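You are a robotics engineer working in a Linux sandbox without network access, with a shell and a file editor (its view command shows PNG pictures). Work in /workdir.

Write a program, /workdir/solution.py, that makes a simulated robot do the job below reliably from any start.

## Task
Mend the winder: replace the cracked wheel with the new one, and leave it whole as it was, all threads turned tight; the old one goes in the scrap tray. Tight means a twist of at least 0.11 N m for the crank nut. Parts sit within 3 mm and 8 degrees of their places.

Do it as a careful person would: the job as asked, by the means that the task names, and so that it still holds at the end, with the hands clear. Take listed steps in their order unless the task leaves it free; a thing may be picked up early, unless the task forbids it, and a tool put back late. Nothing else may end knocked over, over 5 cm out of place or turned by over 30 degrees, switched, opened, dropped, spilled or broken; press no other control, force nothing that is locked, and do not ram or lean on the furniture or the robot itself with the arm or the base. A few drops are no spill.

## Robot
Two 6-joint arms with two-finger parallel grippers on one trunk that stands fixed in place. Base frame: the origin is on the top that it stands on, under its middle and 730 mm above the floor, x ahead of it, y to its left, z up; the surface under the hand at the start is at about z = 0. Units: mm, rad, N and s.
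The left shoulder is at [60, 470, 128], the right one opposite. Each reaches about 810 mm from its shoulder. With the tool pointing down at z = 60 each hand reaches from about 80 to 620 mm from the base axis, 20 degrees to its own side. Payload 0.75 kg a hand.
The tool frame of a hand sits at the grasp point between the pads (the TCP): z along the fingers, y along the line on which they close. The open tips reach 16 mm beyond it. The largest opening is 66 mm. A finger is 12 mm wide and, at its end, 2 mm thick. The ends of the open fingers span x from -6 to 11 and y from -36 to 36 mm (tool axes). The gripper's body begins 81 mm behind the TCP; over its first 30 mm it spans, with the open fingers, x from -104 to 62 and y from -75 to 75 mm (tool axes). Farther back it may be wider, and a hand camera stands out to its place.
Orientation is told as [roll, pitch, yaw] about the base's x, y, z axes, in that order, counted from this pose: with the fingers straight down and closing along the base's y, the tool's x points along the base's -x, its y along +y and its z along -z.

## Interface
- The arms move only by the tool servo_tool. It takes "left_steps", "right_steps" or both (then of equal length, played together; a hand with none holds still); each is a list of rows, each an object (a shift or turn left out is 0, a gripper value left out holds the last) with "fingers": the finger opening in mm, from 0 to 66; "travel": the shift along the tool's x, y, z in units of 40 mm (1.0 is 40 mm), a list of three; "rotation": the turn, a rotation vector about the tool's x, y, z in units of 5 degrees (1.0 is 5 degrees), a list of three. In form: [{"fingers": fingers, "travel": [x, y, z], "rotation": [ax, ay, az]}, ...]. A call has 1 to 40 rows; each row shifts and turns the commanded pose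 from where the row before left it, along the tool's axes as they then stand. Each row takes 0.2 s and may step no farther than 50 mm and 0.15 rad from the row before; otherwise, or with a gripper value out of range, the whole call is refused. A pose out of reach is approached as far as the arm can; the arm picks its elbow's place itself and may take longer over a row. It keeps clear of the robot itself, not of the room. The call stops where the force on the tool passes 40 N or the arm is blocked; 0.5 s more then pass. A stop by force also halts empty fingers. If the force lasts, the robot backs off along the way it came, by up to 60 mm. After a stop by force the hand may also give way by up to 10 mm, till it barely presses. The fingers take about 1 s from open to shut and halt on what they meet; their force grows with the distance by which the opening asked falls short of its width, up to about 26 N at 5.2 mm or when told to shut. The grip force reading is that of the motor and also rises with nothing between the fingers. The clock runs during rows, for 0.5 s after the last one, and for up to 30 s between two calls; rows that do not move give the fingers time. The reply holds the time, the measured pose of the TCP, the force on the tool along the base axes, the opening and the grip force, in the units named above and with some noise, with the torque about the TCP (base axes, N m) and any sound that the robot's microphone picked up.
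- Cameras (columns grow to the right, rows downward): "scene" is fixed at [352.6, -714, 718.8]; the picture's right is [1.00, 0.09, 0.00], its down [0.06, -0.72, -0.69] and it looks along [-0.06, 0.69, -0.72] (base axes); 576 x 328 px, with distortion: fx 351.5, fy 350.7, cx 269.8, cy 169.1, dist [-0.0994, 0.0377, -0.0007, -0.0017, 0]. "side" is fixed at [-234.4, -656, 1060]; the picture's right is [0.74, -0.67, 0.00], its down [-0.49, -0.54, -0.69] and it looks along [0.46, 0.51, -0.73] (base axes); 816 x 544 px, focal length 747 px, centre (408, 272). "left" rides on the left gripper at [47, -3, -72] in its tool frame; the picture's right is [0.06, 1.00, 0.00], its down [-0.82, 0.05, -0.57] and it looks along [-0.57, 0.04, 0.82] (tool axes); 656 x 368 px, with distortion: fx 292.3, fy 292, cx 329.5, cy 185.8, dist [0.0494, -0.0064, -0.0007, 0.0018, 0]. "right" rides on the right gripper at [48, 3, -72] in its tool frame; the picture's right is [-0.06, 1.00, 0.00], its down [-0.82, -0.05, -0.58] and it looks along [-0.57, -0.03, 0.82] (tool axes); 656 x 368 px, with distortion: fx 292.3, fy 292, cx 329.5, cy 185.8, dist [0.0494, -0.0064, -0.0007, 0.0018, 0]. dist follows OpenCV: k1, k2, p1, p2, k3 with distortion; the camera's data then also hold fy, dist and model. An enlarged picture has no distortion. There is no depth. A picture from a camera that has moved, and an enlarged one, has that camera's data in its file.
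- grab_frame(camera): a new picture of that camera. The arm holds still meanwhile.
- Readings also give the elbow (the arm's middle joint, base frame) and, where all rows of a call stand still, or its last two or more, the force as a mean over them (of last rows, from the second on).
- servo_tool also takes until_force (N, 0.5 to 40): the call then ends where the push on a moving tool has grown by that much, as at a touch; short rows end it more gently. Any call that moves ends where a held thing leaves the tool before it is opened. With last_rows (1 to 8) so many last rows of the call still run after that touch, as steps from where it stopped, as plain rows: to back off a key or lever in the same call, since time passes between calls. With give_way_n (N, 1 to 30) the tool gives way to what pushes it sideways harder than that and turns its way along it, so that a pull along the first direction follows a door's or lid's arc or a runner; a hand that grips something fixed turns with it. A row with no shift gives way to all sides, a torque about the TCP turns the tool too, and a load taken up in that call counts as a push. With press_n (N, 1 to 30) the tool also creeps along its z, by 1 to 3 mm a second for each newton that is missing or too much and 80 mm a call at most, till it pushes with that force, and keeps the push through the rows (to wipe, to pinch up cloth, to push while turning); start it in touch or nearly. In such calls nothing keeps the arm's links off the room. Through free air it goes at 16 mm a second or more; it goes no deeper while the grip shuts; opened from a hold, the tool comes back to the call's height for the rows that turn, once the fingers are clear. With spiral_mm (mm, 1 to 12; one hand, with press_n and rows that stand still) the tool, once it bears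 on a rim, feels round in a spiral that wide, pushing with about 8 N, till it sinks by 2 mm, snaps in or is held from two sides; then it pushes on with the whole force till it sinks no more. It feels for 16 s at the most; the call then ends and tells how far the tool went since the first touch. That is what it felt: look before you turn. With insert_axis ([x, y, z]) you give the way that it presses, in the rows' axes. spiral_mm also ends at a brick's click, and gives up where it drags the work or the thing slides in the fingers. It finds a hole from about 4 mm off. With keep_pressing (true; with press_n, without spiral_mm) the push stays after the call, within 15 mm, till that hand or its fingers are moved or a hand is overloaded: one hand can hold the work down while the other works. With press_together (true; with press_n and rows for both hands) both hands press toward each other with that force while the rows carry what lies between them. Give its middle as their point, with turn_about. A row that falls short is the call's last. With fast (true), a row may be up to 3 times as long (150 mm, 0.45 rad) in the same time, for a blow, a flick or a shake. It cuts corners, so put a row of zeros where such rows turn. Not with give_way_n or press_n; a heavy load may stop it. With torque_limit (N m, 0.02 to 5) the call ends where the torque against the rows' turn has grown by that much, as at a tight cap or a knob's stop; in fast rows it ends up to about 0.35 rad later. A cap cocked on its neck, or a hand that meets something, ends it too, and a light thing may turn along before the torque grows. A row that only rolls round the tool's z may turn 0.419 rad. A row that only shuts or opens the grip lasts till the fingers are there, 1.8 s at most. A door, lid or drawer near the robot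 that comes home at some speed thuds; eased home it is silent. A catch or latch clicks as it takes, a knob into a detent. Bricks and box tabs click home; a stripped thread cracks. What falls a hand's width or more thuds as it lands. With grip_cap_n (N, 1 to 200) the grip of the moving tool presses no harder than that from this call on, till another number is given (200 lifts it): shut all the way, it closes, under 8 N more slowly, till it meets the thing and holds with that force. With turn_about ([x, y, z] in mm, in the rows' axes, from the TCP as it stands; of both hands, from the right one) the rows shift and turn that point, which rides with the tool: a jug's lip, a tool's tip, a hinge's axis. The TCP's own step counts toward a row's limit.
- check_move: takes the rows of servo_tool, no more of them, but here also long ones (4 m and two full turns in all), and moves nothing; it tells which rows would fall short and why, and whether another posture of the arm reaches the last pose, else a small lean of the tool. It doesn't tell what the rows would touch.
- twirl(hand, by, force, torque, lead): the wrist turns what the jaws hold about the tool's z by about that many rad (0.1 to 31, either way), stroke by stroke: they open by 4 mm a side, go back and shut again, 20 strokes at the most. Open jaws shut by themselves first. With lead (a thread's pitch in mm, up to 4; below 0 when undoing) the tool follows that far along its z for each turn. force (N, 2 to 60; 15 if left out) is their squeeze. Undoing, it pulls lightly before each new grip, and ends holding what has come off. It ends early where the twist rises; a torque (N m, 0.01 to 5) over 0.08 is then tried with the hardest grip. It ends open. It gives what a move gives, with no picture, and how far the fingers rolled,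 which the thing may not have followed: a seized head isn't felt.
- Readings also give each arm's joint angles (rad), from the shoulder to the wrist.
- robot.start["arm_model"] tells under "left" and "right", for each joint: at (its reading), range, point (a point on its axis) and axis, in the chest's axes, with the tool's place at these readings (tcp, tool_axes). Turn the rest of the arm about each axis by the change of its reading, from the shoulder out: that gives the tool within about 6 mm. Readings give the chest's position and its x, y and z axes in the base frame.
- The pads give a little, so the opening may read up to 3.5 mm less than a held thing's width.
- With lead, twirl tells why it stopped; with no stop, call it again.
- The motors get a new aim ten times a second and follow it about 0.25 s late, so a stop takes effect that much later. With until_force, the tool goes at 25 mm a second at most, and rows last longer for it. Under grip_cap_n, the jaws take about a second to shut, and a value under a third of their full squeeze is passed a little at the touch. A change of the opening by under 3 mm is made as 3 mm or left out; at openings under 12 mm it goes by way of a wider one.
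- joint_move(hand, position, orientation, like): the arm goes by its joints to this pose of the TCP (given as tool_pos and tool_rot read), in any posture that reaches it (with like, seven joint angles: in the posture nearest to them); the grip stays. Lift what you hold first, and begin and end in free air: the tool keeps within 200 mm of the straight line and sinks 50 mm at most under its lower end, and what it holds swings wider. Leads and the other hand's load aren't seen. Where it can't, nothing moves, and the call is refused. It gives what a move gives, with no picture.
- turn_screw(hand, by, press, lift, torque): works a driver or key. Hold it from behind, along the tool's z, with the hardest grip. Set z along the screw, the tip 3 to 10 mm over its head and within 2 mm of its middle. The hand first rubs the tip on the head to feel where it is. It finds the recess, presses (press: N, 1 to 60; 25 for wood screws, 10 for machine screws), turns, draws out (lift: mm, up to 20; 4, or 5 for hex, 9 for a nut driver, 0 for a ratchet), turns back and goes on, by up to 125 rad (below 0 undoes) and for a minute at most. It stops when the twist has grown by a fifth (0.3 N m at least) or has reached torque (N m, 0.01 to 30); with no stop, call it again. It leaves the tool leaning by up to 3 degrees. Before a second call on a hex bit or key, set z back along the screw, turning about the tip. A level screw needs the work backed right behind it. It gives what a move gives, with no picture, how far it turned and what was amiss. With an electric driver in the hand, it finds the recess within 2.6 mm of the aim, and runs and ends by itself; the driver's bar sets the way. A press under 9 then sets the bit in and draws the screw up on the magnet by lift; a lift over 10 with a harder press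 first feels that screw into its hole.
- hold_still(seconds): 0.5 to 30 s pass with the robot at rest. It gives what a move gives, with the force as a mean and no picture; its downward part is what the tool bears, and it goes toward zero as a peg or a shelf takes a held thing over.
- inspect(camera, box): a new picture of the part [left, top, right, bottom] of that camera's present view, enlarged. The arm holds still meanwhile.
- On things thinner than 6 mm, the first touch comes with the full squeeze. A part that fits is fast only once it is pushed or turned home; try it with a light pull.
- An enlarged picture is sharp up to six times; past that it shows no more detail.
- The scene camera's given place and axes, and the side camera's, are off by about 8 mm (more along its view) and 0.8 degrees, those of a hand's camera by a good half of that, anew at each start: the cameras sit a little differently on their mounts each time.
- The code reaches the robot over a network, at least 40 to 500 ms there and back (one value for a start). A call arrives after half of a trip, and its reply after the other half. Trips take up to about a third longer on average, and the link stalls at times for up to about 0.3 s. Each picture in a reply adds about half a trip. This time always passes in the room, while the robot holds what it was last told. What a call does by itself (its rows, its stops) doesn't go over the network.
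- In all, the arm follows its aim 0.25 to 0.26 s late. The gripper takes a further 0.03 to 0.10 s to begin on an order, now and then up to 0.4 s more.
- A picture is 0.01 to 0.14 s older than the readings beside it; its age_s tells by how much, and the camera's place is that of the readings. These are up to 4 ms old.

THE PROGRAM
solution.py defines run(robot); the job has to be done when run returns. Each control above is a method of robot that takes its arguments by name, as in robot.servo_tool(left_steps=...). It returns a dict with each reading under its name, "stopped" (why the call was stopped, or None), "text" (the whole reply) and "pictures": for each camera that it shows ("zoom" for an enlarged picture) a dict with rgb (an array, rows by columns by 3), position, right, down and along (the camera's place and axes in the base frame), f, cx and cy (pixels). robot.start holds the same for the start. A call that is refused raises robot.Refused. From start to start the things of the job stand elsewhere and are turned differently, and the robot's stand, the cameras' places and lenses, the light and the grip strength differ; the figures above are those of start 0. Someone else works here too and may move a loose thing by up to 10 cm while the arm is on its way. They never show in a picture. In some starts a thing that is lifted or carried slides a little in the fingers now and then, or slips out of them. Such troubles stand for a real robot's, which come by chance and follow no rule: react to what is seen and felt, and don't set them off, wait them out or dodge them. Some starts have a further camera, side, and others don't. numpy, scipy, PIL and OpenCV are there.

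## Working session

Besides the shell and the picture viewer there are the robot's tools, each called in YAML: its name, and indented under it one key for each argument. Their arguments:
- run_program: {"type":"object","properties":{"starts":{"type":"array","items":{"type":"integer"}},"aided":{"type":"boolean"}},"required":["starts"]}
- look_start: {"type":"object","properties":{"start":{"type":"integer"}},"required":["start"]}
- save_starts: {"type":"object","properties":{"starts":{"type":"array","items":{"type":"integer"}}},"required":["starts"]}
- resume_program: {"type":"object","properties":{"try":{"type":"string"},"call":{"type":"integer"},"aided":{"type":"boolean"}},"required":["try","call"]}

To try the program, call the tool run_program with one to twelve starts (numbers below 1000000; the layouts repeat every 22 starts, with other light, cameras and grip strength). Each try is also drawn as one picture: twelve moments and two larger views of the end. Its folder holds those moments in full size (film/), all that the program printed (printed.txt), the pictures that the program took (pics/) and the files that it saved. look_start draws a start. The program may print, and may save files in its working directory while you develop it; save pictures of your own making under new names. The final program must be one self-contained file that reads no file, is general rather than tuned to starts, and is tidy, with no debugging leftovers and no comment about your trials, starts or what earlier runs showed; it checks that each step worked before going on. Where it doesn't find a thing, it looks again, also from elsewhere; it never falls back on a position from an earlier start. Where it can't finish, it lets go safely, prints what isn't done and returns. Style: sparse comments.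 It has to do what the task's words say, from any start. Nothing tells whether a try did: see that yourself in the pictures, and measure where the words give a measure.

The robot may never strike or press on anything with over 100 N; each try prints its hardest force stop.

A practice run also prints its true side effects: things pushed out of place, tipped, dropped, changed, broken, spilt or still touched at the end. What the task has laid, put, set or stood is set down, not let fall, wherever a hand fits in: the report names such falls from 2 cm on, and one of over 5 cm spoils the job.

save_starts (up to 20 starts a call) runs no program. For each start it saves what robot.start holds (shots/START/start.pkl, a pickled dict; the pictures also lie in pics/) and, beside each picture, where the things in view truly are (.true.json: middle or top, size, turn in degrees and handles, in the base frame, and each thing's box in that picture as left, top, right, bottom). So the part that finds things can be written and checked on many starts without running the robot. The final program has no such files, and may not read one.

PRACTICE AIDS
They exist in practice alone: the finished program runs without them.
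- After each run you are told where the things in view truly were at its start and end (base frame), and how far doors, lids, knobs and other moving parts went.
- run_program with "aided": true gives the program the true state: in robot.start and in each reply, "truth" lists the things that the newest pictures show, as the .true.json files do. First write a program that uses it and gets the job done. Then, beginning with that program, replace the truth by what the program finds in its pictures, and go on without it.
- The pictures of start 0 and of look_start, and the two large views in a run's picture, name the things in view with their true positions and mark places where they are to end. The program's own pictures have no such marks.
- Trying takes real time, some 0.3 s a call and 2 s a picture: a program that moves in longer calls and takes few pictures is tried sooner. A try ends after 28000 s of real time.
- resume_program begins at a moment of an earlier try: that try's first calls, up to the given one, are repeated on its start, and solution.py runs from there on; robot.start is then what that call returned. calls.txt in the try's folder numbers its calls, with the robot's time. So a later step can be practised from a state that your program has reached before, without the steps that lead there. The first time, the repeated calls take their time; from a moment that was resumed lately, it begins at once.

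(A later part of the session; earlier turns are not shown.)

```bash
cd /workdir && cat src/c_vision.py
```

```text
# ---------------------------------------------------------------- vision

def tone(rgb):
    level = np.log(rgb + 8)
    return np.stack([level[..., 0] - level[..., 1], level[..., 2] - level[..., 1], level.mean(-1)], -1)


class View:
    def __init__(self, picture):
        self.rgb = cv2.GaussianBlur(picture["rgb"].astype(np.float32), (0, 0), 0.7)
        self.size = np.array(self.rgb.shape[1::-1])
        axes = np.array([picture["right"], picture["down"], picture["along"]]).T
        self.told = pose(picture["position"], Rotation.from_matrix(axes).as_matrix())
        self.focal = np.array([picture["f"], picture.get("fy", picture["f"])])
        self.centre = np.array([picture["cx"], picture["cy"]]) - 0.5
        self.dist = np.array(picture.get("dist", np.zeros(5)), float)
        self.clear = np.ones(self.rgb.shape[:2], np.float32)
        self.tones = tone(cv2.GaussianBlur(self.rgb, (0, 0), 0.8))
        self.tones[..., 2] -= np.percentile(self.tones[..., 2], 92)

    def project(self, points):
        n = points[..., :2] / np.maximum(points[..., 2:], 1e-3)
        if self.dist.any():
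            k1, k2, p1, p2 = self.dist[:4]
            x, y = n[..., 0], n[..., 1]
            r = np.minimum(x * x + y * y, 3)
            gain = 1 + k1 * r + k2 * r * r
            n = np.stack([x * gain + 2 * p1 * x * y + p2 * (r + 2 * x * x),
                          y * gain + p1 * (r + 2 * y * y) + 2 * p2 * x * y], -1)
        return n * self.focal + self.centre

    def rays(self, pixels):
        rays = np.c_[(pixels - self.centre) / self.focal, np.ones(len(pixels))]
        for _ in range(5 if self.dist.any() else 0):
            rays[:, :2] += (pixels - self.project(rays)) / self.focal
        return rays

    def hide(self, corners):
        points = np.vstack([np.linspace(a, b, 8) for a, b in zip(corners, np.roll(corners, -1, 0))])
        cover = np.zeros(self.clear.shape, np.uint8)
        cv2.fillPoly(cover, [np.clip(self.project(points), -9999, 9999).round().astype(np.int32)], 1)
        self.clear *= 1 - cv2.dilate(cover, np.ones((11, 11)))

    def hide_fingers(self, mount, gap):
        for sign in (1, -1):
            self.hide(apply(inv(mount), (FINGER_OUTLINE + [0, gap / 2, 0]) * [1, sign, 1]))

    def from_above(self, at, half_size, step):
        """The tones on the x-y plane of `at` (camera frame), and where that plane is seen."""
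        line = np.arange(-round(half_size / step), round(half_size / step) + 1) * step
        points = apply(at, np.stack([*np.meshgrid(line, line), np.zeros((len(line),) * 2)], -1))
        pixels = np.clip(self.project(points), -99, 9999)
        return sample(self.tones, pixels), sample(self.clear, pixels) * (points[..., 2] > 10), line


def sample(image, pixels):
    pixels = pixels.astype(np.float32)
    return cv2.remap(image, pixels[..., 0], pixels[..., 1], cv2.INTER_LINEAR)


def likeness(tones, colour):
    """How well the hue matches, from 0 to 1."""
    hue = np.array(PALETTE[colour][:2], np.float32)
    size = np.linalg.norm(hue)
    if size < 0.1:
        return np.exp(-np.square(tones[..., :2] / 0.16).sum(-1) / 2)
    along = tones[..., :2] @ hue / size
    across = tones[..., 0] * hue[1] / size - tones[..., 1] * hue[0] / size
    return np.clip(along / size * 3 - 1, 0, 1) * np.exp(-np.square(across / (0.06 + 0.16 * size)) / 2)


def cast(scene, rays):
    """Depth and colour of what each ray meets; a scene is a list of (model, pose in the camera)."""
    depth, colour = np.full(len(rays), np.inf), np.full(len(rays), COLOUR["table"])
    for model, T in scene:
        for at, half, is_round, paint in model.solids:
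            M = inv(T @ at)
            eye, d = M[:3, 3], rays @ M[:3, :3].T
            d[np.abs(d) < 1e-9] = 1e-9
            a, b = (-half - eye) / d, (half - eye) / d
            enter, leave = np.minimum(a, b).max(1), np.maximum(a, b).min(1)
            if is_round:
                A, B = np.square(d[:, :2]).sum(1), d[:, :2] @ eye[:2]
                root = np.sqrt(np.maximum(B * B - A * (eye[:2] @ eye[:2] - half[0] ** 2), 0))
                enter, leave = np.maximum(enter, (-B - root) / A), np.minimum(leave, (root - B) / A)
            hit = (enter < leave) & (enter > 0) & (enter < depth)
            depth[hit], colour[hit] = enter[hit], paint
    return depth, colour


def surface(scene, points):
    """The height of what lies uppermost at each (x, y); here the scene's poses are in the base frame."""
    far = 1e6
    to_eye = inv(pose((0, 0, far), DOWN))
    rays = apply(to_eye, np.c_[points, np.zeros(len(points))]) / far
    return np.maximum(far - cast([(model, to_eye @ T) for model, T in scene], rays)[0], 0)


def visible_edges(view, model, T, others):
    rows = model.edges(inv(T)[:3, 3])
    points, outward = apply(T, rows[:, :3]), rows[:, 3:6] @ T[:3, :3].T
    pixels = view.project(points)
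    tangent = unit(view.project(points + 0.1 * rows[:, 6:9] @ T[:3, :3].T) - pixels)
    normal = tangent[:, ::-1] * [1, -1]
    normal *= np.sign(((view.project(points + 0.1 * outward) - pixels) * normal).sum(1))[:, None]
    keep = (points[:, 2] > 20) & (pixels > 5).all(1) & (pixels < view.size - 6).all(1)
    keep &= (rows[:, 11] * (outward * points).sum(1) <= 0) & (rows[:, 12] > 0)
    pixels = np.clip(pixels, 0, view.size)
    keep &= sample(view.clear, pixels[None])[0] > 0.5
    scene = [(model, T), *others]
    probe = max(3, 1.0 * view.focal[0] / np.median(points[:, 2]))
    inner_depth, _ = cast(scene, view.rays(pixels - probe * normal))
    outer_depth, behind = cast(scene, view.rays(pixels + probe * normal))
    keep &= np.minimum(inner_depth, outer_depth) > points[:, 2] * (1 - 4 * probe / view.focal[0]) - 3
    step = TONES[np.where(rows[:, 10] < 0, behind, rows[:, 10]).astype(int)] - TONES[rows[:, 9].astype(int)]
    contrast = step * [1, 1, 0.12]
    strength = (contrast * step).sum(1)
    shiny = rows[:, 9] == rows[:, 10]
    keep &= shiny | (strength > 0.015)
    return rows[keep], pixels[keep], normal[keep], contrast[keep] / (strength[keep, None] + 1e-9)


def seek_edges(view, pixels, normal, contrast, reach):
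    """How far along each normal the expected step in tone (any step, if none is given) lies."""
    offsets = np.arange(-reach - 3, reach + 3.01, 0.5)
    line = pixels[:, None] + offsets[None, :, None] * normal[:, None]
    sideways = (normal[:, ::-1] * [1, -1])[:, None]
    profile = sum(sample(view.rgb, line + k * sideways) for k in (-1.2, 0, 1.2)) / 3
    tones = tone(profile)
    step = (tones[:, 9:-3] + tones[:, 10:-2] - tones[:, 2:-10] - tones[:, 3:-9]) / 2
    rise = np.where(contrast.any(1, keepdims=True), (step * contrast[:, None]).sum(-1),
                    np.linalg.norm(step * [2.5, 2.5, 2], axis=-1))
    offsets = offsets[6:-6]
    peak = np.zeros(rise.shape, bool)
    peak[:, 1:-1] = (rise[:, 1:-1] >= rise[:, :-2]) & (rise[:, 1:-1] >= rise[:, 2:])
    score = peak * np.minimum(rise, 1) * (1 - 0.5 * (offsets / reach) ** 2)
    i, j = np.arange(len(pixels)), score.argmax(1)
    ramp = profile[i[:, None], j[:, None] + np.arange(13)]
    first = ramp[:, :2].mean(1, keepdims=True)
    change = ramp[:, -2:].mean(1, keepdims=True) - first
    part = np.clip(((ramp - first) * change).sum(-1) / (np.square(change).sum(-1) + 1e-6), 0, 1)
    return offsets[j] + np.clip((0.5 - part).sum(1) / 2, -1.5, 1.5), (score[i, j] > 0) & (rise[i, j] > 0.25)


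@dataclass
class Fit:
    pose: np.ndarray
    cov: np.ndarray
    count: int = 0
    share: float = 0.0


def fit_edges(view, model, expected, cov, others=(), start=None, reach=5):
    """The model's pose in the camera that best suits both its edges and what was expected."""
    T = expected if start is None else start
    reach = max(reach * view.focal[0] / np.linalg.norm(T[:3, 3]), 8)
    prior = np.linalg.inv(cov)
    nudges = [(twist(axis * h), h) for axis, h in zip(np.eye(6), [1e-2] * 3 + [1e-4] * 3)]
    for span in [r for r in (40, 28, 20, 12, 8, 5) if r <= reach] + [3.5, 3]:
        rows, pixels, normal, contrast = visible_edges(view, model, T, others)
        if len(rows) < 12:
            return Fit(expected, cov)
        offset, found = seek_edges(view, pixels, normal, contrast, span)
        goal = pixels + offset[:, None] * normal

        def misses(at):
            return ((goal - view.project(apply(at, rows[:, :3]))) * normal).sum(1)

        for i in range(4):
            miss = misses(T)
            slope = np.stack([(miss - misses(T @ nudge)) / h for nudge, h in nudges], 1)
            scale = max(span / (2 + i), 0.8)
            weight = found * rows[:, 12] / (1 + (miss / scale) ** 2) ** 2 / (1.5 * scale) ** 2
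            information = slope.T @ (slope * weight[:, None]) + prior
            T = T @ twist(np.linalg.solve(information, slope.T @ (weight * miss) - prior @ between(expected, T)))
    good = found & (np.abs(miss) < 1.3 + view.focal[0] / 1500)
    return Fit(T, np.linalg.inv(information), int(good.sum()), float(np.average(good, weights=rows[:, 12])))


def best_fit(view, model, expected, cov, others, reach, starts=()):
    """Fit from the expected pose; unless that is plainly right, from other starts as well."""
    fits = []
    for start in [*starts, expected] + [expected @ flat(*xy) for xy in ring(0.8 * reach, 5)[0]]:
        fits.append(fit_edges(view, model, expected, cov, others, start, reach))
        if fits[-1].share > 0.85:
            break
    return max(fits, key=lambda fit: fit.count * fit.share)


def match_patterns(views, patterns, centre, half_size, yaws, step=2.5, count=3):
    """The best places (x, y, yaw) for flat patterns of tone, seen in (view, camera pose) pairs."""
    scores = 0
    for view, camera in views:
        for height, size, feature, shape in patterns:
            tones, seen, line = view.from_above(inv(camera) @ flat(*centre, height), half_size + size, step)
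            image = (feature(tones) * seen).astype(np.float32)
            n = round(size / step)
            x, y = np.meshgrid(*[np.arange(-n, n + 1) * step] * 2)
            layers = []
            for yaw in yaws:
                kernel = shape(x * np.cos(yaw) + y * np.sin(yaw), y * np.cos(yaw) - x * np.sin(yaw)).astype(np.float32)
                kernel /= np.where(kernel < 0, max(-kernel[kernel < 0].sum(), 1), kernel[kernel > 0].sum())
                layers.append(cv2.filter2D(image, -1, kernel))
            middle, m = len(line) // 2, int(half_size / step)
            scores = scores + np.array(layers)[:, middle - m:middle + m + 1, middle - m:middle + m + 1]
    line = np.arange(-m, m + 1) * step
    places = []
    for _ in range(count):
        k, i, j = np.unravel_index(scores.argmax(), scores.shape)
        places.append((scores[k, i, j], centre[0] + line[j], centre[1] + line[i], yaws[k]))
        scores[:, max(i - 8, 0):i + 9, max(j - 8, 0):j + 9] = -9
    return places


def disc(inner, outer, gap=3):
    return lambda x, y: 1.0 * (np.hypot(x, y) < inner) - (abs(np.hypot(x, y) - (inner + gap + outer) / 2)
                                                         < (outer - inner - gap) / 2)


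def slab(half_width, y0, y1, border):
    def shape(x, y):
        beyond = np.maximum(abs(x) - half_width, np.maximum(y0 - y, y - y1))
        return 1.0 * (beyond < 0) - ((beyond > 3) & (beyond < border))
    return shape


def rim(inner, outer):
    return lambda x, y: 1.0 * (abs(np.hypot(x, y) - (inner + outer) / 2) < (outer - inner) / 2) - (
        abs(np.hypot(x, y) - inner + 8) < 5)


def hue_of(*colours):
    return lambda tones: np.max([likeness(tones, colour) for colour in colours], 0)


def blueness(tones):
    return likeness(tones, "blue") - np.maximum(hue_of("board", "plate")(tones), brightness(tones)) / 2


def darkness(tones):
    return np.clip(-tones[..., 2], 0, 1.5)


def brightness(tones):
    return likeness(tones, "white") * np.clip(1 + tones[..., 2], 0, 1)


def zoom_box(lens, points, margin=14):
    pixels = lens.project(points)
    low, high = pixels.min(0) - margin, pixels.max(0) + margin
    half = np.maximum((high - low) / 2, [90, 50])
    half = np.minimum(np.maximum(half, half[::-1] * [1.2, 0.56]), lens.size / 2)
    middle = np.clip((low + high) / 2, half, lens.size - half)
    return np.r_[middle - half, middle + half].round()


def boss_yaw(view, wheel):
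    """How far the square boss is turned in the wheel's frame (camera pose), and how clear that is."""
    step = 0.15
    tones, seen, line = view.from_above(wheel @ flat(z=37.7), 14, step)
    image = cv2.GaussianBlur(tones[..., 2], (0, 0), 1.2)
    gx, gy = cv2.Scharr(image, -1, 1, 0) * seen, cv2.Scharr(image, -1, 0, 1) * seen
    yaws = np.radians(np.arange(0, 360))
    out = np.c_[np.cos(yaws), np.sin(yaws)]
    sides = []
    for half in np.arange(8, 10.1, 0.25):
        points = half * out[:, None] + np.linspace(-7, 7, 29)[None, :, None] * (out[:, ::-1] * [-1, 1])[:, None]
        pixels = (points - line[0]) / step
        sides.append(np.abs(np.median(sample(gx, pixels) * out[:, :1] + sample(gy, pixels) * out[:, 1:], 1)))
    score = np.sqrt(np.max(sides, 0)).reshape(4, 90).sum(0)
    score = score + np.roll(score, 1) + np.roll(score, -1)
    return wrap(yaws[score.argmax()], np.pi / 2), score.max() / (np.median(score) + 1e-9)
```

```bash
cd /workdir && cat src/d_arm.py src/e_world.py
```

```text
# ---------------------------------------------------------------- arms

JOINTS = [0, 1, 3, 4, 5, 6]
TOOL_LENGTH = 200
EASY_REACH = 560
TRUNK_SLOPE = 0.27
LEAST_STEP = 0.0012
# Calibration of an arm: joint offsets, sag of the joints, shift of the base, pose of the camera's mount.
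CALIBRATION_SPREAD = np.r_[[0.015] * 3, [0.04] * 3, [0.008] * 6, [3.0] * 3, [0.3] * 3, [0.007] * 3]


def tool_pose(position, yaw, lean=(0, 0)):
    """The tool pointing down; `lean` is how far its back end tips toward x and y."""
    return pose(position, turn([-lean[1], lean[0], 0]) @ turn([0, 0, yaw]) @ DOWN)


def on_grid(T):
    """The robot keeps its commanded place to a tenth of a millimetre."""
    return pose(T[:3, 3].round(1), T[:3, :3])


class Arm:
    def __init__(self, robot, name):
        self.robot, self.name = robot, name
        start = robot.start
        model = start["arm_model"][name]
        chest = pose(start["chest position"], np.array(start["chest axes"]).T)
        self.home = np.array(model["at"])[JOINTS]
        self.limits = np.array(model["range"])[JOINTS]
        self.pivots = apply(chest, np.array(model["point"])[JOINTS])
        self.axes = unit(np.array(model["axis"])[JOINTS] @ chest[:3, :3].T)
        self.home_tool = chest @ pose(model["tcp"], Rotation.from_matrix(np.array(model["tool_axes"]).T).as_matrix())
        self.shoulder = self.pivots[1]
        self.side = np.sign(self.shoulder[1])
        self.calibration = np.zeros(len(CALIBRATION_SPREAD))
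        # A joint trails its command by an offset, plus or minus its play.
        self.lag = np.array([[0, -0.016, -0.013, 0, 0, 0], [0.005, 0.0125, 0.0055, 0.0045, 0.005, 0.006]]).T
        self.lag_cov = np.tile(np.diag([0.004, 0.0015]) ** 2, (6, 1, 1))
        self.held, self.grip = None, EYE
        self.read(start)
        self.lens = View(start["pictures"][name])
        self.mount = inv(self.told) @ self.lens.told
        self.lose_command()

    def chain(self, q):
        """The tool's pose as the robot would read it, and its Jacobian."""
        T, axes, pivots = EYE, [], []
        for axis, pivot, angle in zip(self.axes, self.pivots, q - self.home):
            axes.append(T[:3, :3] @ axis)
            pivots.append(apply(T, pivot))
            R = turn(axis * angle)
            T = T @ pose(pivot - R @ pivot, R)
        T = T @ self.home_tool
        return T, np.vstack([np.cross(axes, T[:3, 3] - np.array(pivots)).T, np.array(axes).T])

    def tool(self, q=None, calibration=None):
        """The tool's true pose."""
        q = self.q if q is None else q
        c = self.calibration if calibration is None else calibration
        return pose(c[12:15]) @ self.chain(q + c[:6] + c[6:12] * self.chain(q)[1][2] / 300)[0]

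    def camera_mount(self, calibration=None):
        return twist((self.calibration if calibration is None else calibration)[15:]) @ self.mount

    def camera(self, calibration=None):
        return self.tool(calibration=calibration) @ self.camera_mount(calibration)

    def solve(self, goal, q, forward):
        scale = np.r_[1, 1, 1, 200, 200, 200]
        for _ in range(40):
            T = forward(q)
            error = np.r_[goal[:3, 3] - T[:3, 3], axis_angle(goal[:3, :3] @ T[:3, :3].T)] * scale
            if np.abs(error).max() < 0.02:
                break
            slope = self.chain(q)[1] * scale[:, None]
            step = np.linalg.solve(slope.T @ slope + 4 * np.eye(6), slope.T @ error)
            q = np.clip(q + step * min(1, 0.3 / np.abs(step).max()), *self.limits.T)
        return q, np.abs(error).max()

    def read(self, reply):
        self.reply = reply
        told = pose(reply[self.name + "_tool_pos"],
                    Rotation.from_euler("xyz", reply[self.name + "_tool_rot"]).as_matrix() @ DOWN)
        self.told = told
        self.q = self.solve(told, np.array(reply[self.name + "_joint angles"])[JOINTS], lambda q: self.chain(q)[0])[0]
        self.gap = reply[self.name + "_finger_gap"]

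    def lose_command(self):
        """After a call that moved by itself, the commanded pose can only be guessed."""
        self.command = self.chain(self.q + self.lag[:, 0])[0]
        self.lag_cov[:, 0, 0] += self.lag[:, 1] ** 2
        self.in_step = False

    def regain_command(self):
        if self.in_step:
            return
        self.command = on_grid(self.chain(self.q + self.lag[:, 0])[0])
        angles = Rotation.from_matrix(self.command[:3, :3] @ DOWN).as_euler("xyz")
        self.read(self.robot.joint_move(hand=self.name, position=self.command[:3, 3].tolist(),
                                        orientation=angles.tolist(), like=self.reply[self.name + "_joint angles"]))
        self.lag[:, 0] = [0, -0.016, -0.013, 0, 0, 0]
        self.lag_cov[:, 0, 0] = 0.004 ** 2
        self.in_step = True

    def servo(self, rows):
        reply = self.robot.servo_tool(**{self.name + "_steps": rows})
        self.read(reply)
        cut_short = bool(reply["stopped"]) or "out of reach" in reply["text"]
        if cut_short:
            self.lose_command()
        if self.held and not self.holds(self.held):
            raise Trouble(f"the {self.held.name} slipped out of the fingers")
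        if cut_short:
            raise Trouble(f"the {self.name} arm was stopped: {reply['stopped'] or 'out of reach'}")

    def holds(self, thing):
        return self.gap > thing.width - 8 and "left the tool" not in (self.reply["stopped"] or "")

    def push(self):
        """How hard the hand is being pushed up."""
        return self.reply[self.name + "_force"][2]

    def twist_felt(self):
        """The torque against a clockwise roll, the wrist's friction included."""
        return -np.dot(self.reply[self.name + "_torque"], self.told[:3, 2])

    def row(self, step):
        self.command = on_grid(self.command @ twist(step))
        return {"travel": (step[:3] / 40).tolist(), "rotation": (np.degrees(step[3:]) / 5).tolist()}

    def rows_to(self, target):
        origin, change = self.command, between(self.command, target)
        count = int(max(np.linalg.norm(change[:3]) / 48, np.linalg.norm(change[3:]) / 0.145)) + 1
        return [self.row(between(self.command, on_grid(origin @ twist(change * (i + 1) / count))))
                for i in range(count)]

    def follow(self, path, learn=True, urge=0):
        """Take the joints along the path, leading each one by its lag."""
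        rows, mark, way = [], self.q.copy(), np.zeros(6)
        for q in path:
            moved = np.abs(q - mark) > LEAST_STEP
            way[moved], mark[moved] = np.sign(q - mark)[moved], q[moved]
            rows += self.rows_to(self.chain(q + self.lag[:, 0] + way * (self.lag[:, 1] + urge))[0])
        rows.append({})
        before = self.q
        for i in range(0, len(rows), 40):
            self.servo(rows[i:i + 40])
        self.lag_cov[:, 0, 0] += 0.0007 ** 2 + (0.004 * np.linalg.norm((self.q - before)[:3])) ** 2
        for j in np.nonzero(learn * (way * (self.q - before) > 0.002))[0]:
            h = np.array([1, way[j]])
            gain = self.lag_cov[j] @ h / (h @ self.lag_cov[j] @ h + 0.003 ** 2)
            self.lag[j] += gain * np.clip((path[-1] - self.q + way * urge)[j], -0.015, 0.015)
            self.lag_cov[j] -= np.outer(gain, h @ self.lag_cov[j])

    def unpack(self, T):
        """Position, yaw and lean, with the yaw in the range that this wrist covers."""
        back = -T[:3, 2]
        lean = unit(back[:2]) * np.arccos(np.clip(back[2], -1, 1))
        yaw = heading(pose(R=turn([lean[1], -lean[0], 0]) @ T[:3, :3] @ DOWN))
        middle = self.bearing(T)
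        return np.r_[T[:3, 3], middle + wrap(yaw - middle), lean]

    def bearing(self, T):
        """The tool's yaw at this place when the wrist is not rolled."""
        return np.arctan2(*(T[1::-1, 3] - self.shoulder[1::-1]))

    def way(self, start, goal, pace):
        here, there = self.unpack(start), self.unpack(goal)
        change = there - here
        count = int(max(np.linalg.norm(change[:3]) / pace, np.linalg.norm(change[3:]) / 0.11)) + 1
        return [tool_pose(p[:3], p[3], p[4:]) for p in np.linspace(here, there, count + 1)[1:]]

    def path(self, goals, pace):
        q, path = self.q, []
        for start, goal in zip([self.tool(), *goals], goals):
            for T in self.way(start, goal, pace):
                q, error = self.solve(T, q, self.tool)
                if error > 3:
                    raise Trouble(f"the {self.name} hand cannot reach {T[:3, 3].round()}")
                path.append(q)
        return path

    def glide(self, *goals, pace=20, learn=True):
        self.regain_command()
        self.follow(self.path(goals, pace), learn)

    def trim(self, error, point):
        """The joint steps that undo a small error; the sticky shoulder stays if the wrist can make up for it."""
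        slope = self.chain(self.q)[1]
        slope[:3] += np.cross(slope[3:].T, self.tool()[:3, :3] @ point).T
        scale = np.r_[1, 1, 1, 20, 20, 20]
        step = np.linalg.lstsq(slope * scale[:, None] * [1, 0, 1, 1, 1, 1], error * scale, rcond=1e-9)[0]
        return step if np.linalg.norm((error - slope @ step)[3:]) < 0.018 else np.linalg.solve(slope, error)

    def settle(self, goal, across=0.8, upright=1.5, point=(0, 0, 12)):
        """Move until a point of the tool is within these distances of where the goal puts it."""
        self.regain_command()
        stuck = np.zeros(6)
        for tries_left in range(8, -1, -1):
            here, before = self.tool(), self.q
            error = np.r_[apply(goal, point) - apply(here, point), axis_angle(goal[:3, :3] @ here[:3, :3].T)]
            aligned = np.linalg.norm(error[3:]) < 0.03
            slack = 0 if tries_left else 3
            if aligned and np.hypot(*error[:2]) < across + slack and abs(error[2]) < upright + slack:
                say('settled in', 8 - tries_left, error[:3].round(1), (error[3:] * 1e3).round())  # dev
                return
            if not aligned or np.linalg.norm(error[:3]) > 7:
                self.glide(goal, pace=8)
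                continue
            step = self.trim(error, point)
            stuck *= stuck * step > 0
            self.follow([before + step], urge=0.003 * np.abs(stuck))
            stuck = (stuck + np.sign(step)) * (np.abs(step) > LEAST_STEP) * (np.abs(self.q - before) < 0.0015)
        raise Trouble(f"the {self.name} hand does not get to its place")

    def eased(self, T):
        """The pose, moved off the trunk and leaned toward the shoulder as far as is needed to reach it."""
        T = flat(x=self.crowding(T)) @ T
        point = self.unpack(T)
        toward = unit(self.shoulder[:2] - point[:2])
        while self.stretch(T) > EASY_REACH + 15 and np.linalg.norm(point[4:]) < 0.9:
            point[4:] += 0.02 * toward
            T = tool_pose(point[:3], point[3], point[4:])
        return T

    def stretch(self, T):
        return np.linalg.norm(apply(T, [0, 0, -TOOL_LENGTH]) - self.shoulder)

    def crowding(self, T):
        """How far the wrist lies behind the line that keeps the arm off the trunk."""
        x, y, _ = apply(T, [0, 0, -TOOL_LENGTH]) - self.shoulder
        return max(-TRUNK_SLOPE * y * self.side - x, 0)

    def strain(self, T):
        """Zero where the arm takes this pose with ease."""
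        return (max(self.stretch(T) - EASY_REACH, 0) + 2 * self.crowding(T)
                + 200 * max(abs(self.unpack(T)[3] - self.bearing(T)) - 2.85, 0))

    def fingers(self, opening):
        self.servo([{"fingers": float(opening)}, {}])

    def rolled(self):
        """How far the wrist is turned from its middle, anticlockwise as seen from above."""
        return self.q[5] * np.sign(-self.axes[5] @ self.home_tool[:3, 2])

    def roll(self, angle, rise=0.0, opening=None):
        self.regain_command()
        count = int(abs(angle) / 0.41) + 1
        rises = np.diff(np.linspace(0, rise, count + 1).round(1))
        rows = [self.row(-np.array([0, 0, up, 0, 0, angle / count])) for up in rises]
        self.servo(([{"fingers": opening}] if opening else []) + rows + [{}])

    def picture(self, box=None):
        if box is None:
            reply = self.robot.grab_frame(camera=self.name)
        else:
            reply = self.robot.inspect(camera=self.name, box=[int(v) for v in box])
        if self.name + "_tool_pos" in reply:
            self.read(reply)
        view = View(reply["pictures"][self.name if box is None else "zoom"])
        view.hide_fingers(self.camera_mount(), self.gap)
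        return view

    def close_up(self, points):
        return self.picture(zoom_box(self.lens, apply(inv(self.camera()), points)))

    def find_mount(self):
        """Measure where the camera sits on the hand by the outline of the fingers."""
        view = self.picture((120, 50, 540, 286))
        view.clear[:] = 1
        expected = inv(view.told) @ self.told
        fits = [fit_edges(view, finger_model(self.gap), expected, spread(6, 6, 0.003, 0.003),
                          start=expected @ flat(x, y), reach=6) for x in (-7, 0, 7) for y in (-5, 0, 5)]
        best = max(fits, key=lambda fit: fit.count)
        report('mount', best); say('mount', inv(expected)[:3, 3], inv(best.pose)[:3, 3])  # dev
        if best.share > 0.7:
            self.mount = inv(best.pose)
        return best.share > 0.7


# ---------------------------------------------------------------- what is known

class Thing:
    """`patterns` find it in a wide view; a part is gripped over `width`, with the fingertips at `pinch`."""

    def __init__(self, name, model, patterns=(), yaws=(0.0,), width=0, pinch=(0, 0, 0), seat=0):
        self.name, self.model, self.patterns, self.yaws = name, model, patterns, yaws
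        self.width, self.pinch, self.seat = width, pinch, seat
        self.pose = None
        points = grid(*[np.arange(-60, 61, 5.0)] * 2)
        points = np.c_[points, np.zeros(len(points))]
        self.sole = points[model.distance(points) < 0.6]

    def hold(self, yaw, lean=0.0):
        """The tool's pose in the part's frame; it leans about the line on which the fingers close."""
        return flat(*self.pinch, yaw) @ pose(R=DOWN @ turn([0, lean, 0])) @ flat(-2 * (self.width > 30), 0, -16)

    def corners(self):
        return apply(self.pose, self.model.corners())


class World:
    """A Kalman filter over the poses of the things and the calibration of the arms."""

    def __init__(self, arms, things):
        self.arms, self.things = arms, things
        sizes = [len(CALIBRATION_SPREAD)] * len(arms) + [6] * len(things)
        self.slot = {item: slice(end - size, end) for item, size, end in zip(arms + things, sizes, np.cumsum(sizes))}
        self.cov = np.zeros((sum(sizes), sum(sizes)))
        self.last_posture = {arm: arm.q for arm in arms}
        for arm in arms:
            self.loosen(arm, np.diag(CALIBRATION_SPREAD ** 2))

    def loosen(self, item, cov):
        slot = self.slot[item]
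        self.cov[slot, slot][:len(cov), :len(cov)] += cov

    def put(self, thing, T, cov):
        thing.pose = T
        self.cov[self.slot[thing], :] = self.cov[:, self.slot[thing]] = 0
        self.loosen(thing, cov)

    def placed(self, without=None):
        return [(thing.model, thing.pose) for thing in self.things if thing.pose is not None and thing is not without]

    def scene(self, arm, without=None):
        to_camera = inv(arm.camera())
        held = [] if arm.held in (None, without) else [(arm.held.model, arm.tool() @ arm.grip)]
        return [(model, to_camera @ T) for model, T in self.placed(without) + held]

    def room(self, points, without=None):
        return np.min([model.distance(apply(inv(T), points)) for model, T in self.placed(without)], 0)

    def resting(self, thing, x, y, yaw):
        """The pose in which a part would lie here: on the lowest plane over what is under it."""
        points = apply(flat(x, y, 0, yaw), thing.sole)[:, :2]
        middle = points.mean(0)
        a, b, c = linprog([0, 0, 1], -np.c_[points - middle, np.ones(len(points))],
                          -surface(self.placed(thing), points), bounds=[(-0.6, 0.6)] * 2 + [(0, None)]).x
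        return pose((x, y, c + np.dot([a, b], [x, y] - middle)), turn(np.arctan([b, -a, 0])) @ turn([0, 0, yaw]))

    def expect(self, arm, thing):
        """The thing's pose in the camera, and how that changes with the filter's state."""
        moved = np.linalg.norm(arm.q - self.last_posture[arm])
        self.last_posture[arm] = arm.q
        self.loosen(arm, np.eye(6) * (0.003 * min(moved, 0.7)) ** 2)
        expected = inv(arm.camera()) @ thing.pose
        slope = np.zeros((6, len(self.cov)))
        slope[:, self.slot[thing]] = np.eye(6)
        for i, nudge in enumerate(np.diag(CALIBRATION_SPREAD * 1e-3)):
            nudged = inv(arm.camera(arm.calibration + nudge)) @ thing.pose
            slope[:, self.slot[arm].start + i] = between(expected, nudged) / nudge[i]
        return expected, slope, slope @ self.cov @ slope.T + spread(0.1, 0.1, 0.0005, 0.0005)

    def correct(self, arm, thing, fit):
        for last in (False, True):
            expected, slope, cov = self.expect(arm, thing)
            gain = self.cov @ slope.T @ np.linalg.inv(cov)
            change = gain @ between(expected, fit.pose)
            for each in self.arms:
                each.calibration = each.calibration + change[self.slot[each]]
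            for each in self.things:
                if each.pose is not None:
                    each.pose = each.pose @ twist(change[self.slot[each]])
            if last:
                self.cov -= gain @ (cov - fit.cov) @ gain.T

    def observe(self, arm, view, thing, reach=5, least=0.55, places=()):
        """Fit the thing in the picture, and learn from a good fit."""
        expected, _, cov = self.expect(arm, thing)
        starts = [inv(arm.camera()) @ place for place in places]
        fit = best_fit(view, thing.model, expected, cov, self.scene(arm, thing), reach, starts)
        report(thing.name, fit)  # dev
        if fit.share < least or fit.count < 20:
            return False
        self.correct(arm, thing, fit)
        say('   ', thing.name, p6(thing.pose), '| tool', p6(arm.tool()))  # dev
        return True

    def observe_held(self, arm, view, cov, reach, least=0.55):
        expected = inv(arm.camera_mount()) @ arm.grip
        fit = best_fit(view, arm.held.model, expected, cov, self.scene(arm, arm.held), reach)
        report('held ' + arm.held.name, fit)  # dev
        if fit.share < least or fit.count < 20:
            return False
        arm.grip = arm.camera_mount() @ fit.pose
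        say('    grip', p6(inv(arm.grip)))  # dev
        return True
```

```bash
cd /workdir && cat src/f_work.py
```

```text
# ---------------------------------------------------------------- looking, moving and handling

ALL_ROUND = np.radians(np.arange(-180, 180, 10))


def leeway(T, across=4):
    """How far a part that is thought to lie like this may differ."""
    on_level_ground = tilt(T) < 0.015 and T[2, 3] < TRAY_FLOOR + 3
    return spread(across, 1, 0.004, 0.1) if on_level_ground else spread(across, 2.5, 0.06, 0.1)


def levelled(T):
    return flat(*T[:3, 3], heading(T)) if tilt(T) < 0.06 else T


class Workplace:
    def __init__(self, robot):
        self.robot = robot
        self.left, self.right = self.arms = [Arm(robot, "left"), Arm(robot, "right")]
        self.board = Thing("board", board_model())
        self.winder = Thing("winder", winder_model("yellow"),
                            [(26, 190, hue_of("plate", "yellow", "red"), slab(65, -175, 75, 35)),
                             (42, 80, hue_of("yellow", "wood"), disc(50, 75))], ALL_ROUND)
        self.tray = Thing("tray", tray_model(), [(34, 150, blueness, slab(81, -81, 81, 0))],
                          np.radians(np.arange(-45, 45, 5)))
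        self.nut = Thing("nut", nut_model(), [(10, 26, hue_of("brass"), disc(12, 25))],
                         width=26, pinch=(0, 0, 3.5), seat=THREAD_END)
        self.crank = Thing("crank", crank_model(), [(8, 75, hue_of("wood", "plate"), slab(16, -17, 60, 14))],
                           ALL_ROUND, 32, (0, 8, 2), CRANK_SEAT)
        wheel = dict(width=40, pinch=(0, 0, 15.5), seat=WHEEL_SEAT)
        self.old_wheel = Thing("cracked wheel", wheel_model("yellow"),
                               [(12, 76, hue_of("yellow"), disc(50, 75))], **wheel)
        self.new_wheel = Thing("new wheel", wheel_model("white"),
                               [(12, 76, brightness, disc(50, 75)), (10, 60, darkness, rim(50, 57)),
                                (8, 80, lambda tones: -likeness(tones, "board"), disc(50, 80, 10))], **wheel)
        self.world = World(self.arms, [self.board, self.winder, self.tray, self.nut, self.crank,
                                       self.old_wheel, self.new_wheel])
        self.mounted = [self.old_wheel, self.crank, self.nut]
        self.active = None

    # ------------------------------------------------------------ places and ways

    def on_winder(self, x=0, y=0, z=0, yaw=0):
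        return flat(*self.winder.pose[:2, 3], 0, heading(self.winder.pose)) @ flat(x, y, z, yaw)

    def over_axle(self, z, yaw, x=0, y=0):
        return self.on_winder(x, y) @ tool_pose((0, 0, z), yaw)

    def off_axle(self, T):
        return np.linalg.norm(T[:2, 3] - self.winder.pose[:2, 3])

    def passes_over(self, arm, poses):
        """Whether the hand and its load are well above all that stands under them."""
        tops = np.vstack([apply(T, model.corners()) for model, T in self.world.placed()])
        hand = hand_points(arm.gap)
        if arm.held:
            hand = np.vstack([hand, apply(arm.grip, arm.held.sole[::3])])
        points = np.vstack([apply(T, hand) for T in poses])
        tops = tops[tops[:, 2] + 12 > points[:, 2].min()]
        return points[:, 2].min() > 68 and not ((cdist(points[:, :2], tops[:, :2]) < 28)
                                                & (points[:, 2:] < tops[:, 2] + 12)).any()

    def clear_of(self, arm, T):
        """The pose, raised over what stands there and made reachable."""
        for rise in range(0, 300, 8):
            above = arm.eased(raised(T, rise))
            if self.passes_over(arm, [above]):
                break
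        return above

    def move(self, arm, goal):
        """Up, across at the least safe height, and down."""
        here, way = arm.tool(), []
        if np.linalg.norm(here[:2, 3] - goal[:2, 3]) > 10 or abs(between(here, goal)[5]) > 0.2:
            for height in range(88, 300, 8):
                ends = [T if T[2, 3] > height - 3 else arm.eased(raised(T, height - T[2, 3])) for T in (here, goal)]
                if self.passes_over(arm, ends[:1] + arm.way(*ends, 20)):
                    break
            way = [T for T in ends if T is not here and T is not goal]
        arm.glide(*way, goal, pace=22 if arm.held else 35)

    def rest(self, arm):
        self.move(arm, tool_pose((125, 290 * arm.side, 105), -QUARTER * arm.side))

    def travel(self, arm, goal):
        """One arm works at a time; the other waits at its own side."""
        if self.active not in (None, arm):
            self.rest(self.active)
        self.active = arm
        self.move(arm, goal)

    # ------------------------------------------------------------ looking

    def look(self, arm, thing, **options):
        view = arm.close_up(thing.corners()) if thing in (self.nut, self.crank) else arm.picture()
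        return self.world.observe(arm, view, thing, **options)

    def winder_moved(self, before):
        for part in self.mounted:
            if part.pose is not None:
                part.pose = self.winder.pose @ inv(before) @ part.pose

    def look_at_winder(self, arm, slide=2.0):
        before, view = self.winder.pose, arm.picture()
        for doubt in (slide, 8):
            self.world.loosen(self.winder, spread(doubt, 0, 0, doubt / 100))
            if self.world.observe(arm, view, self.winder, 4 + 2 * doubt):
                return self.winder_moved(before)
        raise Trouble("the winder is not where it stood")

    def check_grip(self, arm, turn_doubt=0.03):
        for doubt in (1, 3):
            view = arm.close_up(apply(arm.tool() @ arm.grip, arm.held.model.corners()))
            if self.world.observe_held(arm, view, spread(1.5, 1.5, 0.04, turn_doubt) * doubt ** 2, 3.5 * doubt):
                return view
        raise Trouble(f"the {arm.held.name} is not held as it should be")

    def views(self, arm, thing, height):
        """Pictures round the thing's last place and then all over the arm's side of the table."""
        spots = [thing.pose[:2, 3] + shift for shift in ((0, 0), (0, 90), (0, -90), (-90, 0), (60, 0))]
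        for x, y in spots + list(grid([210, 360], np.array([0, 150, 300]) * arm.side)):
            spot = min(x, self.winder.pose[0, 3] + 70), y + 35 * arm.side
            goal = self.clear_of(arm, tool_pose((*spot, height), -QUARTER * arm.side))
            if arm.strain(goal) > 30 or spot[1] * arm.side < -120:
                continue
            self.travel(arm, goal)
            yield arm.picture(), (x, y)
        raise Trouble(f"the {thing.name} was not found")

    def likely_places(self, arm, view, thing, centre, yaws):
        places = match_patterns([(view, arm.camera())], thing.patterns, centre, 170, yaws)
        say('candidates', np.round(places, 2).tolist())  # dev
        return [place[1:] for place in places if place[0] > 0.25]

    def find_winder(self, arm, doubt):
        winder, before = self.winder, self.winder.pose
        self.world.loosen(winder, spread(doubt, 0, 0, doubt / 200))
        for view, centre in self.views(arm, winder, 220):
            for yaws in (heading(before) + np.radians(np.arange(-20, 21, 4)), winder.yaws):
                for x, y, yaw in self.likely_places(arm, view, winder, centre, yaws)[:1]:
                    place = flat(x, y, before[2, 3], yaw)
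                    if np.hypot(*between(before, place)[:2]) > 50 or abs(between(before, place)[5]) > 0.25:
                        self.world.put(winder, place, spread(20, 0.01, 1e-4, 0.12))
                    if self.world.observe(arm, view, winder, 22, 0.5, [place]):
                        return self.winder_moved(before)
                    winder.pose = before

    def find_tray(self, arm):
        for view, centre in self.views(arm, self.tray, 185):
            for x, y, yaw in self.likely_places(arm, view, self.tray, centre, self.tray.yaws):
                self.tray.pose = flat(x, y, BOARD_TOP, yaw)
                return

    def find_part(self, arm, thing):
        last = thing.pose
        for view, centre in self.views(arm, thing, 175):
            eye, height = arm.camera()[:3, 3], thing.patterns[0][0]
            guesses = []
            for x, y, yaw in self.likely_places(arm, view, thing, centre, thing.yaws):
                seen, z = np.array([x, y]), 0
                for _ in range(3):
                    spot = seen + (eye[:2] - seen) * z / (eye[2] - height)
                    z = np.median(surface(self.world.placed(thing), apply(flat(*spot, 0, yaw), thing.sole)[:, :2]))
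                lying = self.world.resting(thing, *spot, yaw)
                guesses += [lying] + ([flat(*spot, z, yaw)] if tilt(lying) > 0.01 else [])
                if self.off_axle(lying) < 25:
                    guesses.insert(0, flat(*self.winder.pose[:2, 3], thing.seat, yaw))
            for guess in guesses:
                self.world.put(thing, guess, leeway(guess, 8))
                small = thing in (self.nut, self.crank)
                if self.world.observe(arm, arm.close_up(thing.corners()) if small else view, thing, 10, 0.6):
                    return
            thing.pose = last

    # ------------------------------------------------------------ handling

    def awkwardness(self, arm, thing, hold):
        """Near zero for a hold that leaves the hand room and does not strain the arm."""
        T, points = thing.pose @ hold, hand_points(thing.width + 16)
        margin = np.where(points[:, 2] < -70, 25, 10)
        crowding = np.maximum(margin - self.world.room(apply(T, points), thing), 0).sum()
        return crowding + arm.strain(T) + arm.strain(raised(T, 55)) + 10 * tilt(hold)

    def best_hold(self, arm, thing, holds, yaw):
        return min(holds, key=lambda hold: self.awkwardness(arm, thing, hold) + abs(arm.unpack(thing.pose @ hold)[3] - yaw))

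    def pick(self, arm, thing, holds, yaw, orient=None):
        """Take a part with one of these holds, looking at it again until it is right under the hand."""
        arm.fingers(thing.width + 16)
        for _ in range(5):
            before = levelled(thing.pose)
            hold = self.best_hold(arm, thing, holds, yaw)
            above = raised(before @ hold, 50)
            self.travel(arm, above)
            self.world.put(thing, thing.pose, leeway(thing.pose))
            if not self.look(arm, thing, reach=8, least=0.5):
                self.find_part(arm, thing)
                continue
            if orient:
                orient(arm)
            goal = levelled(thing.pose) @ self.best_hold(arm, thing, holds, arm.unpack(above)[3])
            shift = between(above, raised(goal, 50))
            if np.linalg.norm(shift[:3]) < 12 and abs(shift[5]) < 0.8:
                break
        else:
            raise Trouble(f"the {thing.name} does not keep still")
        arm.settle(raised(goal, 18), 1.5, 3)
        arm.settle(goal, 1, 1)
        say('pick', between(goal, arm.tool()))  # dev
        arm.fingers(0)
        if abs(arm.gap - thing.width + 1.5) > 4:
            raise Trouble(f"the fingers missed the {thing.name}")
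        self.carry(arm, thing, inv(arm.tool()) @ levelled(thing.pose))
        self.lift(arm)

    def carry(self, arm, thing, grip):
        arm.held, arm.grip, thing.pose = thing, grip, None
        arm.grip[1, 3] = 0
        arm.lag_cov[1:3, 0, 0] += 0.003 ** 2
        if thing in self.mounted:
            self.mounted.remove(thing)

    def lift(self, arm):
        """Straight up, and slowly, until the load is off the stud or the ground."""
        load = arm.tool() @ arm.grip
        rise = 20
        if self.off_axle(load) < 15:
            rise = STUD_TOP + 12 - load[2, 3]
            self.world.loosen(self.winder, spread(2, 0, 0, 0.02))
        if rise > 0:
            arm.glide(raised(arm.tool(), rise), pace=4.5, learn=False)

    def let_go(self, arm):
        thing, arm.held = arm.held, None
        self.world.put(thing, levelled(arm.tool() @ arm.grip), spread(2, 2, 0.03, 0.05))
        arm.fingers(thing.width + 13)
        arm.lag_cov[1:3, 0, 0] += 0.003 ** 2
        arm.glide(raised(arm.tool(), 50), pace=12)

    def height_over(self, arm, seat):
        return (arm.tool() @ arm.grip)[2, 3] - seat[2, 3]

    def set_down(self, arm, place):
        self.travel(arm, raised(place @ inv(arm.grip), 35))
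        self.check_grip(arm)
        goal = place @ inv(arm.grip)
        arm.settle(raised(goal, 8), 3, 2.5)
        for depth in (1.5, 4):
            arm.glide(raised(goal, -depth), pace=3, learn=False)
            if self.height_over(arm, place) < 1 or arm.push() > 5:
                break
        say('set down', p6(arm.tool() @ arm.grip), arm.push())  # dev
        thing = arm.held
        self.let_go(arm)
        thing.pose = self.world.resting(thing, *thing.pose[:2, 3], heading(thing.pose))

    def park(self, arm, spots, other_arm=None):
        """Set the load down at the best of these spots: roomy, level, within reach and near the winder."""
        thing, now = arm.held, arm.tool() @ arm.grip

        def place_at(spot):
            roll = wrap(arm.unpack(arm.tool())[3] - arm.bearing(flat(*spot)))
            place = flat(*spot, 0, heading(now) + np.clip(roll, -2.3, 2.3) - roll)
            heights = surface(self.world.placed(), apply(place, thing.sole)[:, :2])
            return raised(place, heights.max()), np.ptp(heights)

        def cost(spot):
            place, uneven = place_at(spot)
            ground = apply(flat(*spot, 10, heading(place)), thing.sole)
            room = self.world.room(ground, self.board).min()
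            crowding = 0.3 * max(35 - room, 0) + 4 * max(10 - room, 0) + max(16 - self.world.room(ground).min(), 0)
            strain = arm.strain(place @ inv(arm.grip)) + arm.strain(raised(place, 60) @ inv(arm.grip))
            if other_arm:
                strain += 0.3 * other_arm.strain(tool_pose((*spot, 30), 0))
            return 2 * uneven + crowding + strain + 0.02 * self.off_axle(place)

        self.set_down(arm, place_at(min(spots, key=cost))[0])

    def put_aside(self, arm):
        self.park(arm, grid(np.arange(110, 250, 15), np.arange(150, 330, 20) * arm.side))

    def slip_on(self, arm, seat, entry, play):
        """Lower the held part onto its seat; where it catches, lift it and try a little to the side."""
        for shift in np.vstack([np.zeros((2, 2)), ring(play, 5)[0], ring(2 * play, 6)[0]]):
            goal = seat @ flat(*shift) @ inv(arm.grip)
            arm.settle(raised(goal, entry + 3), play / 2, 1.5, arm.grip[:3, 3])
            height, pushes = self.height_over(arm, seat), 0
            for _ in range(15):
                wanted = max(height - (5 if entry - height < 10 else 9), -1.5)
                pushes += wanted < -1
                arm.glide(raised(goal, wanted), pace=2, learn=False)
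                height = self.height_over(arm, seat)
                say('slip', p6(inv(seat) @ arm.tool() @ arm.grip), 'wanted', round(wanted, 1), arm.reply[arm.name + '_force'])  # dev
                if height < 0 or pushes > 1 or (height > wanted + 1.5 and arm.push() > 4):
                    break
            if height < 2.5:
                return
            arm.glide(raised(goal, height + 5), learn=False)
            entry = height
            self.check_grip(arm, 0.002 if arm.held is not self.crank else 0.03)
        raise Trouble(f"the {arm.held.name} does not go on")
```

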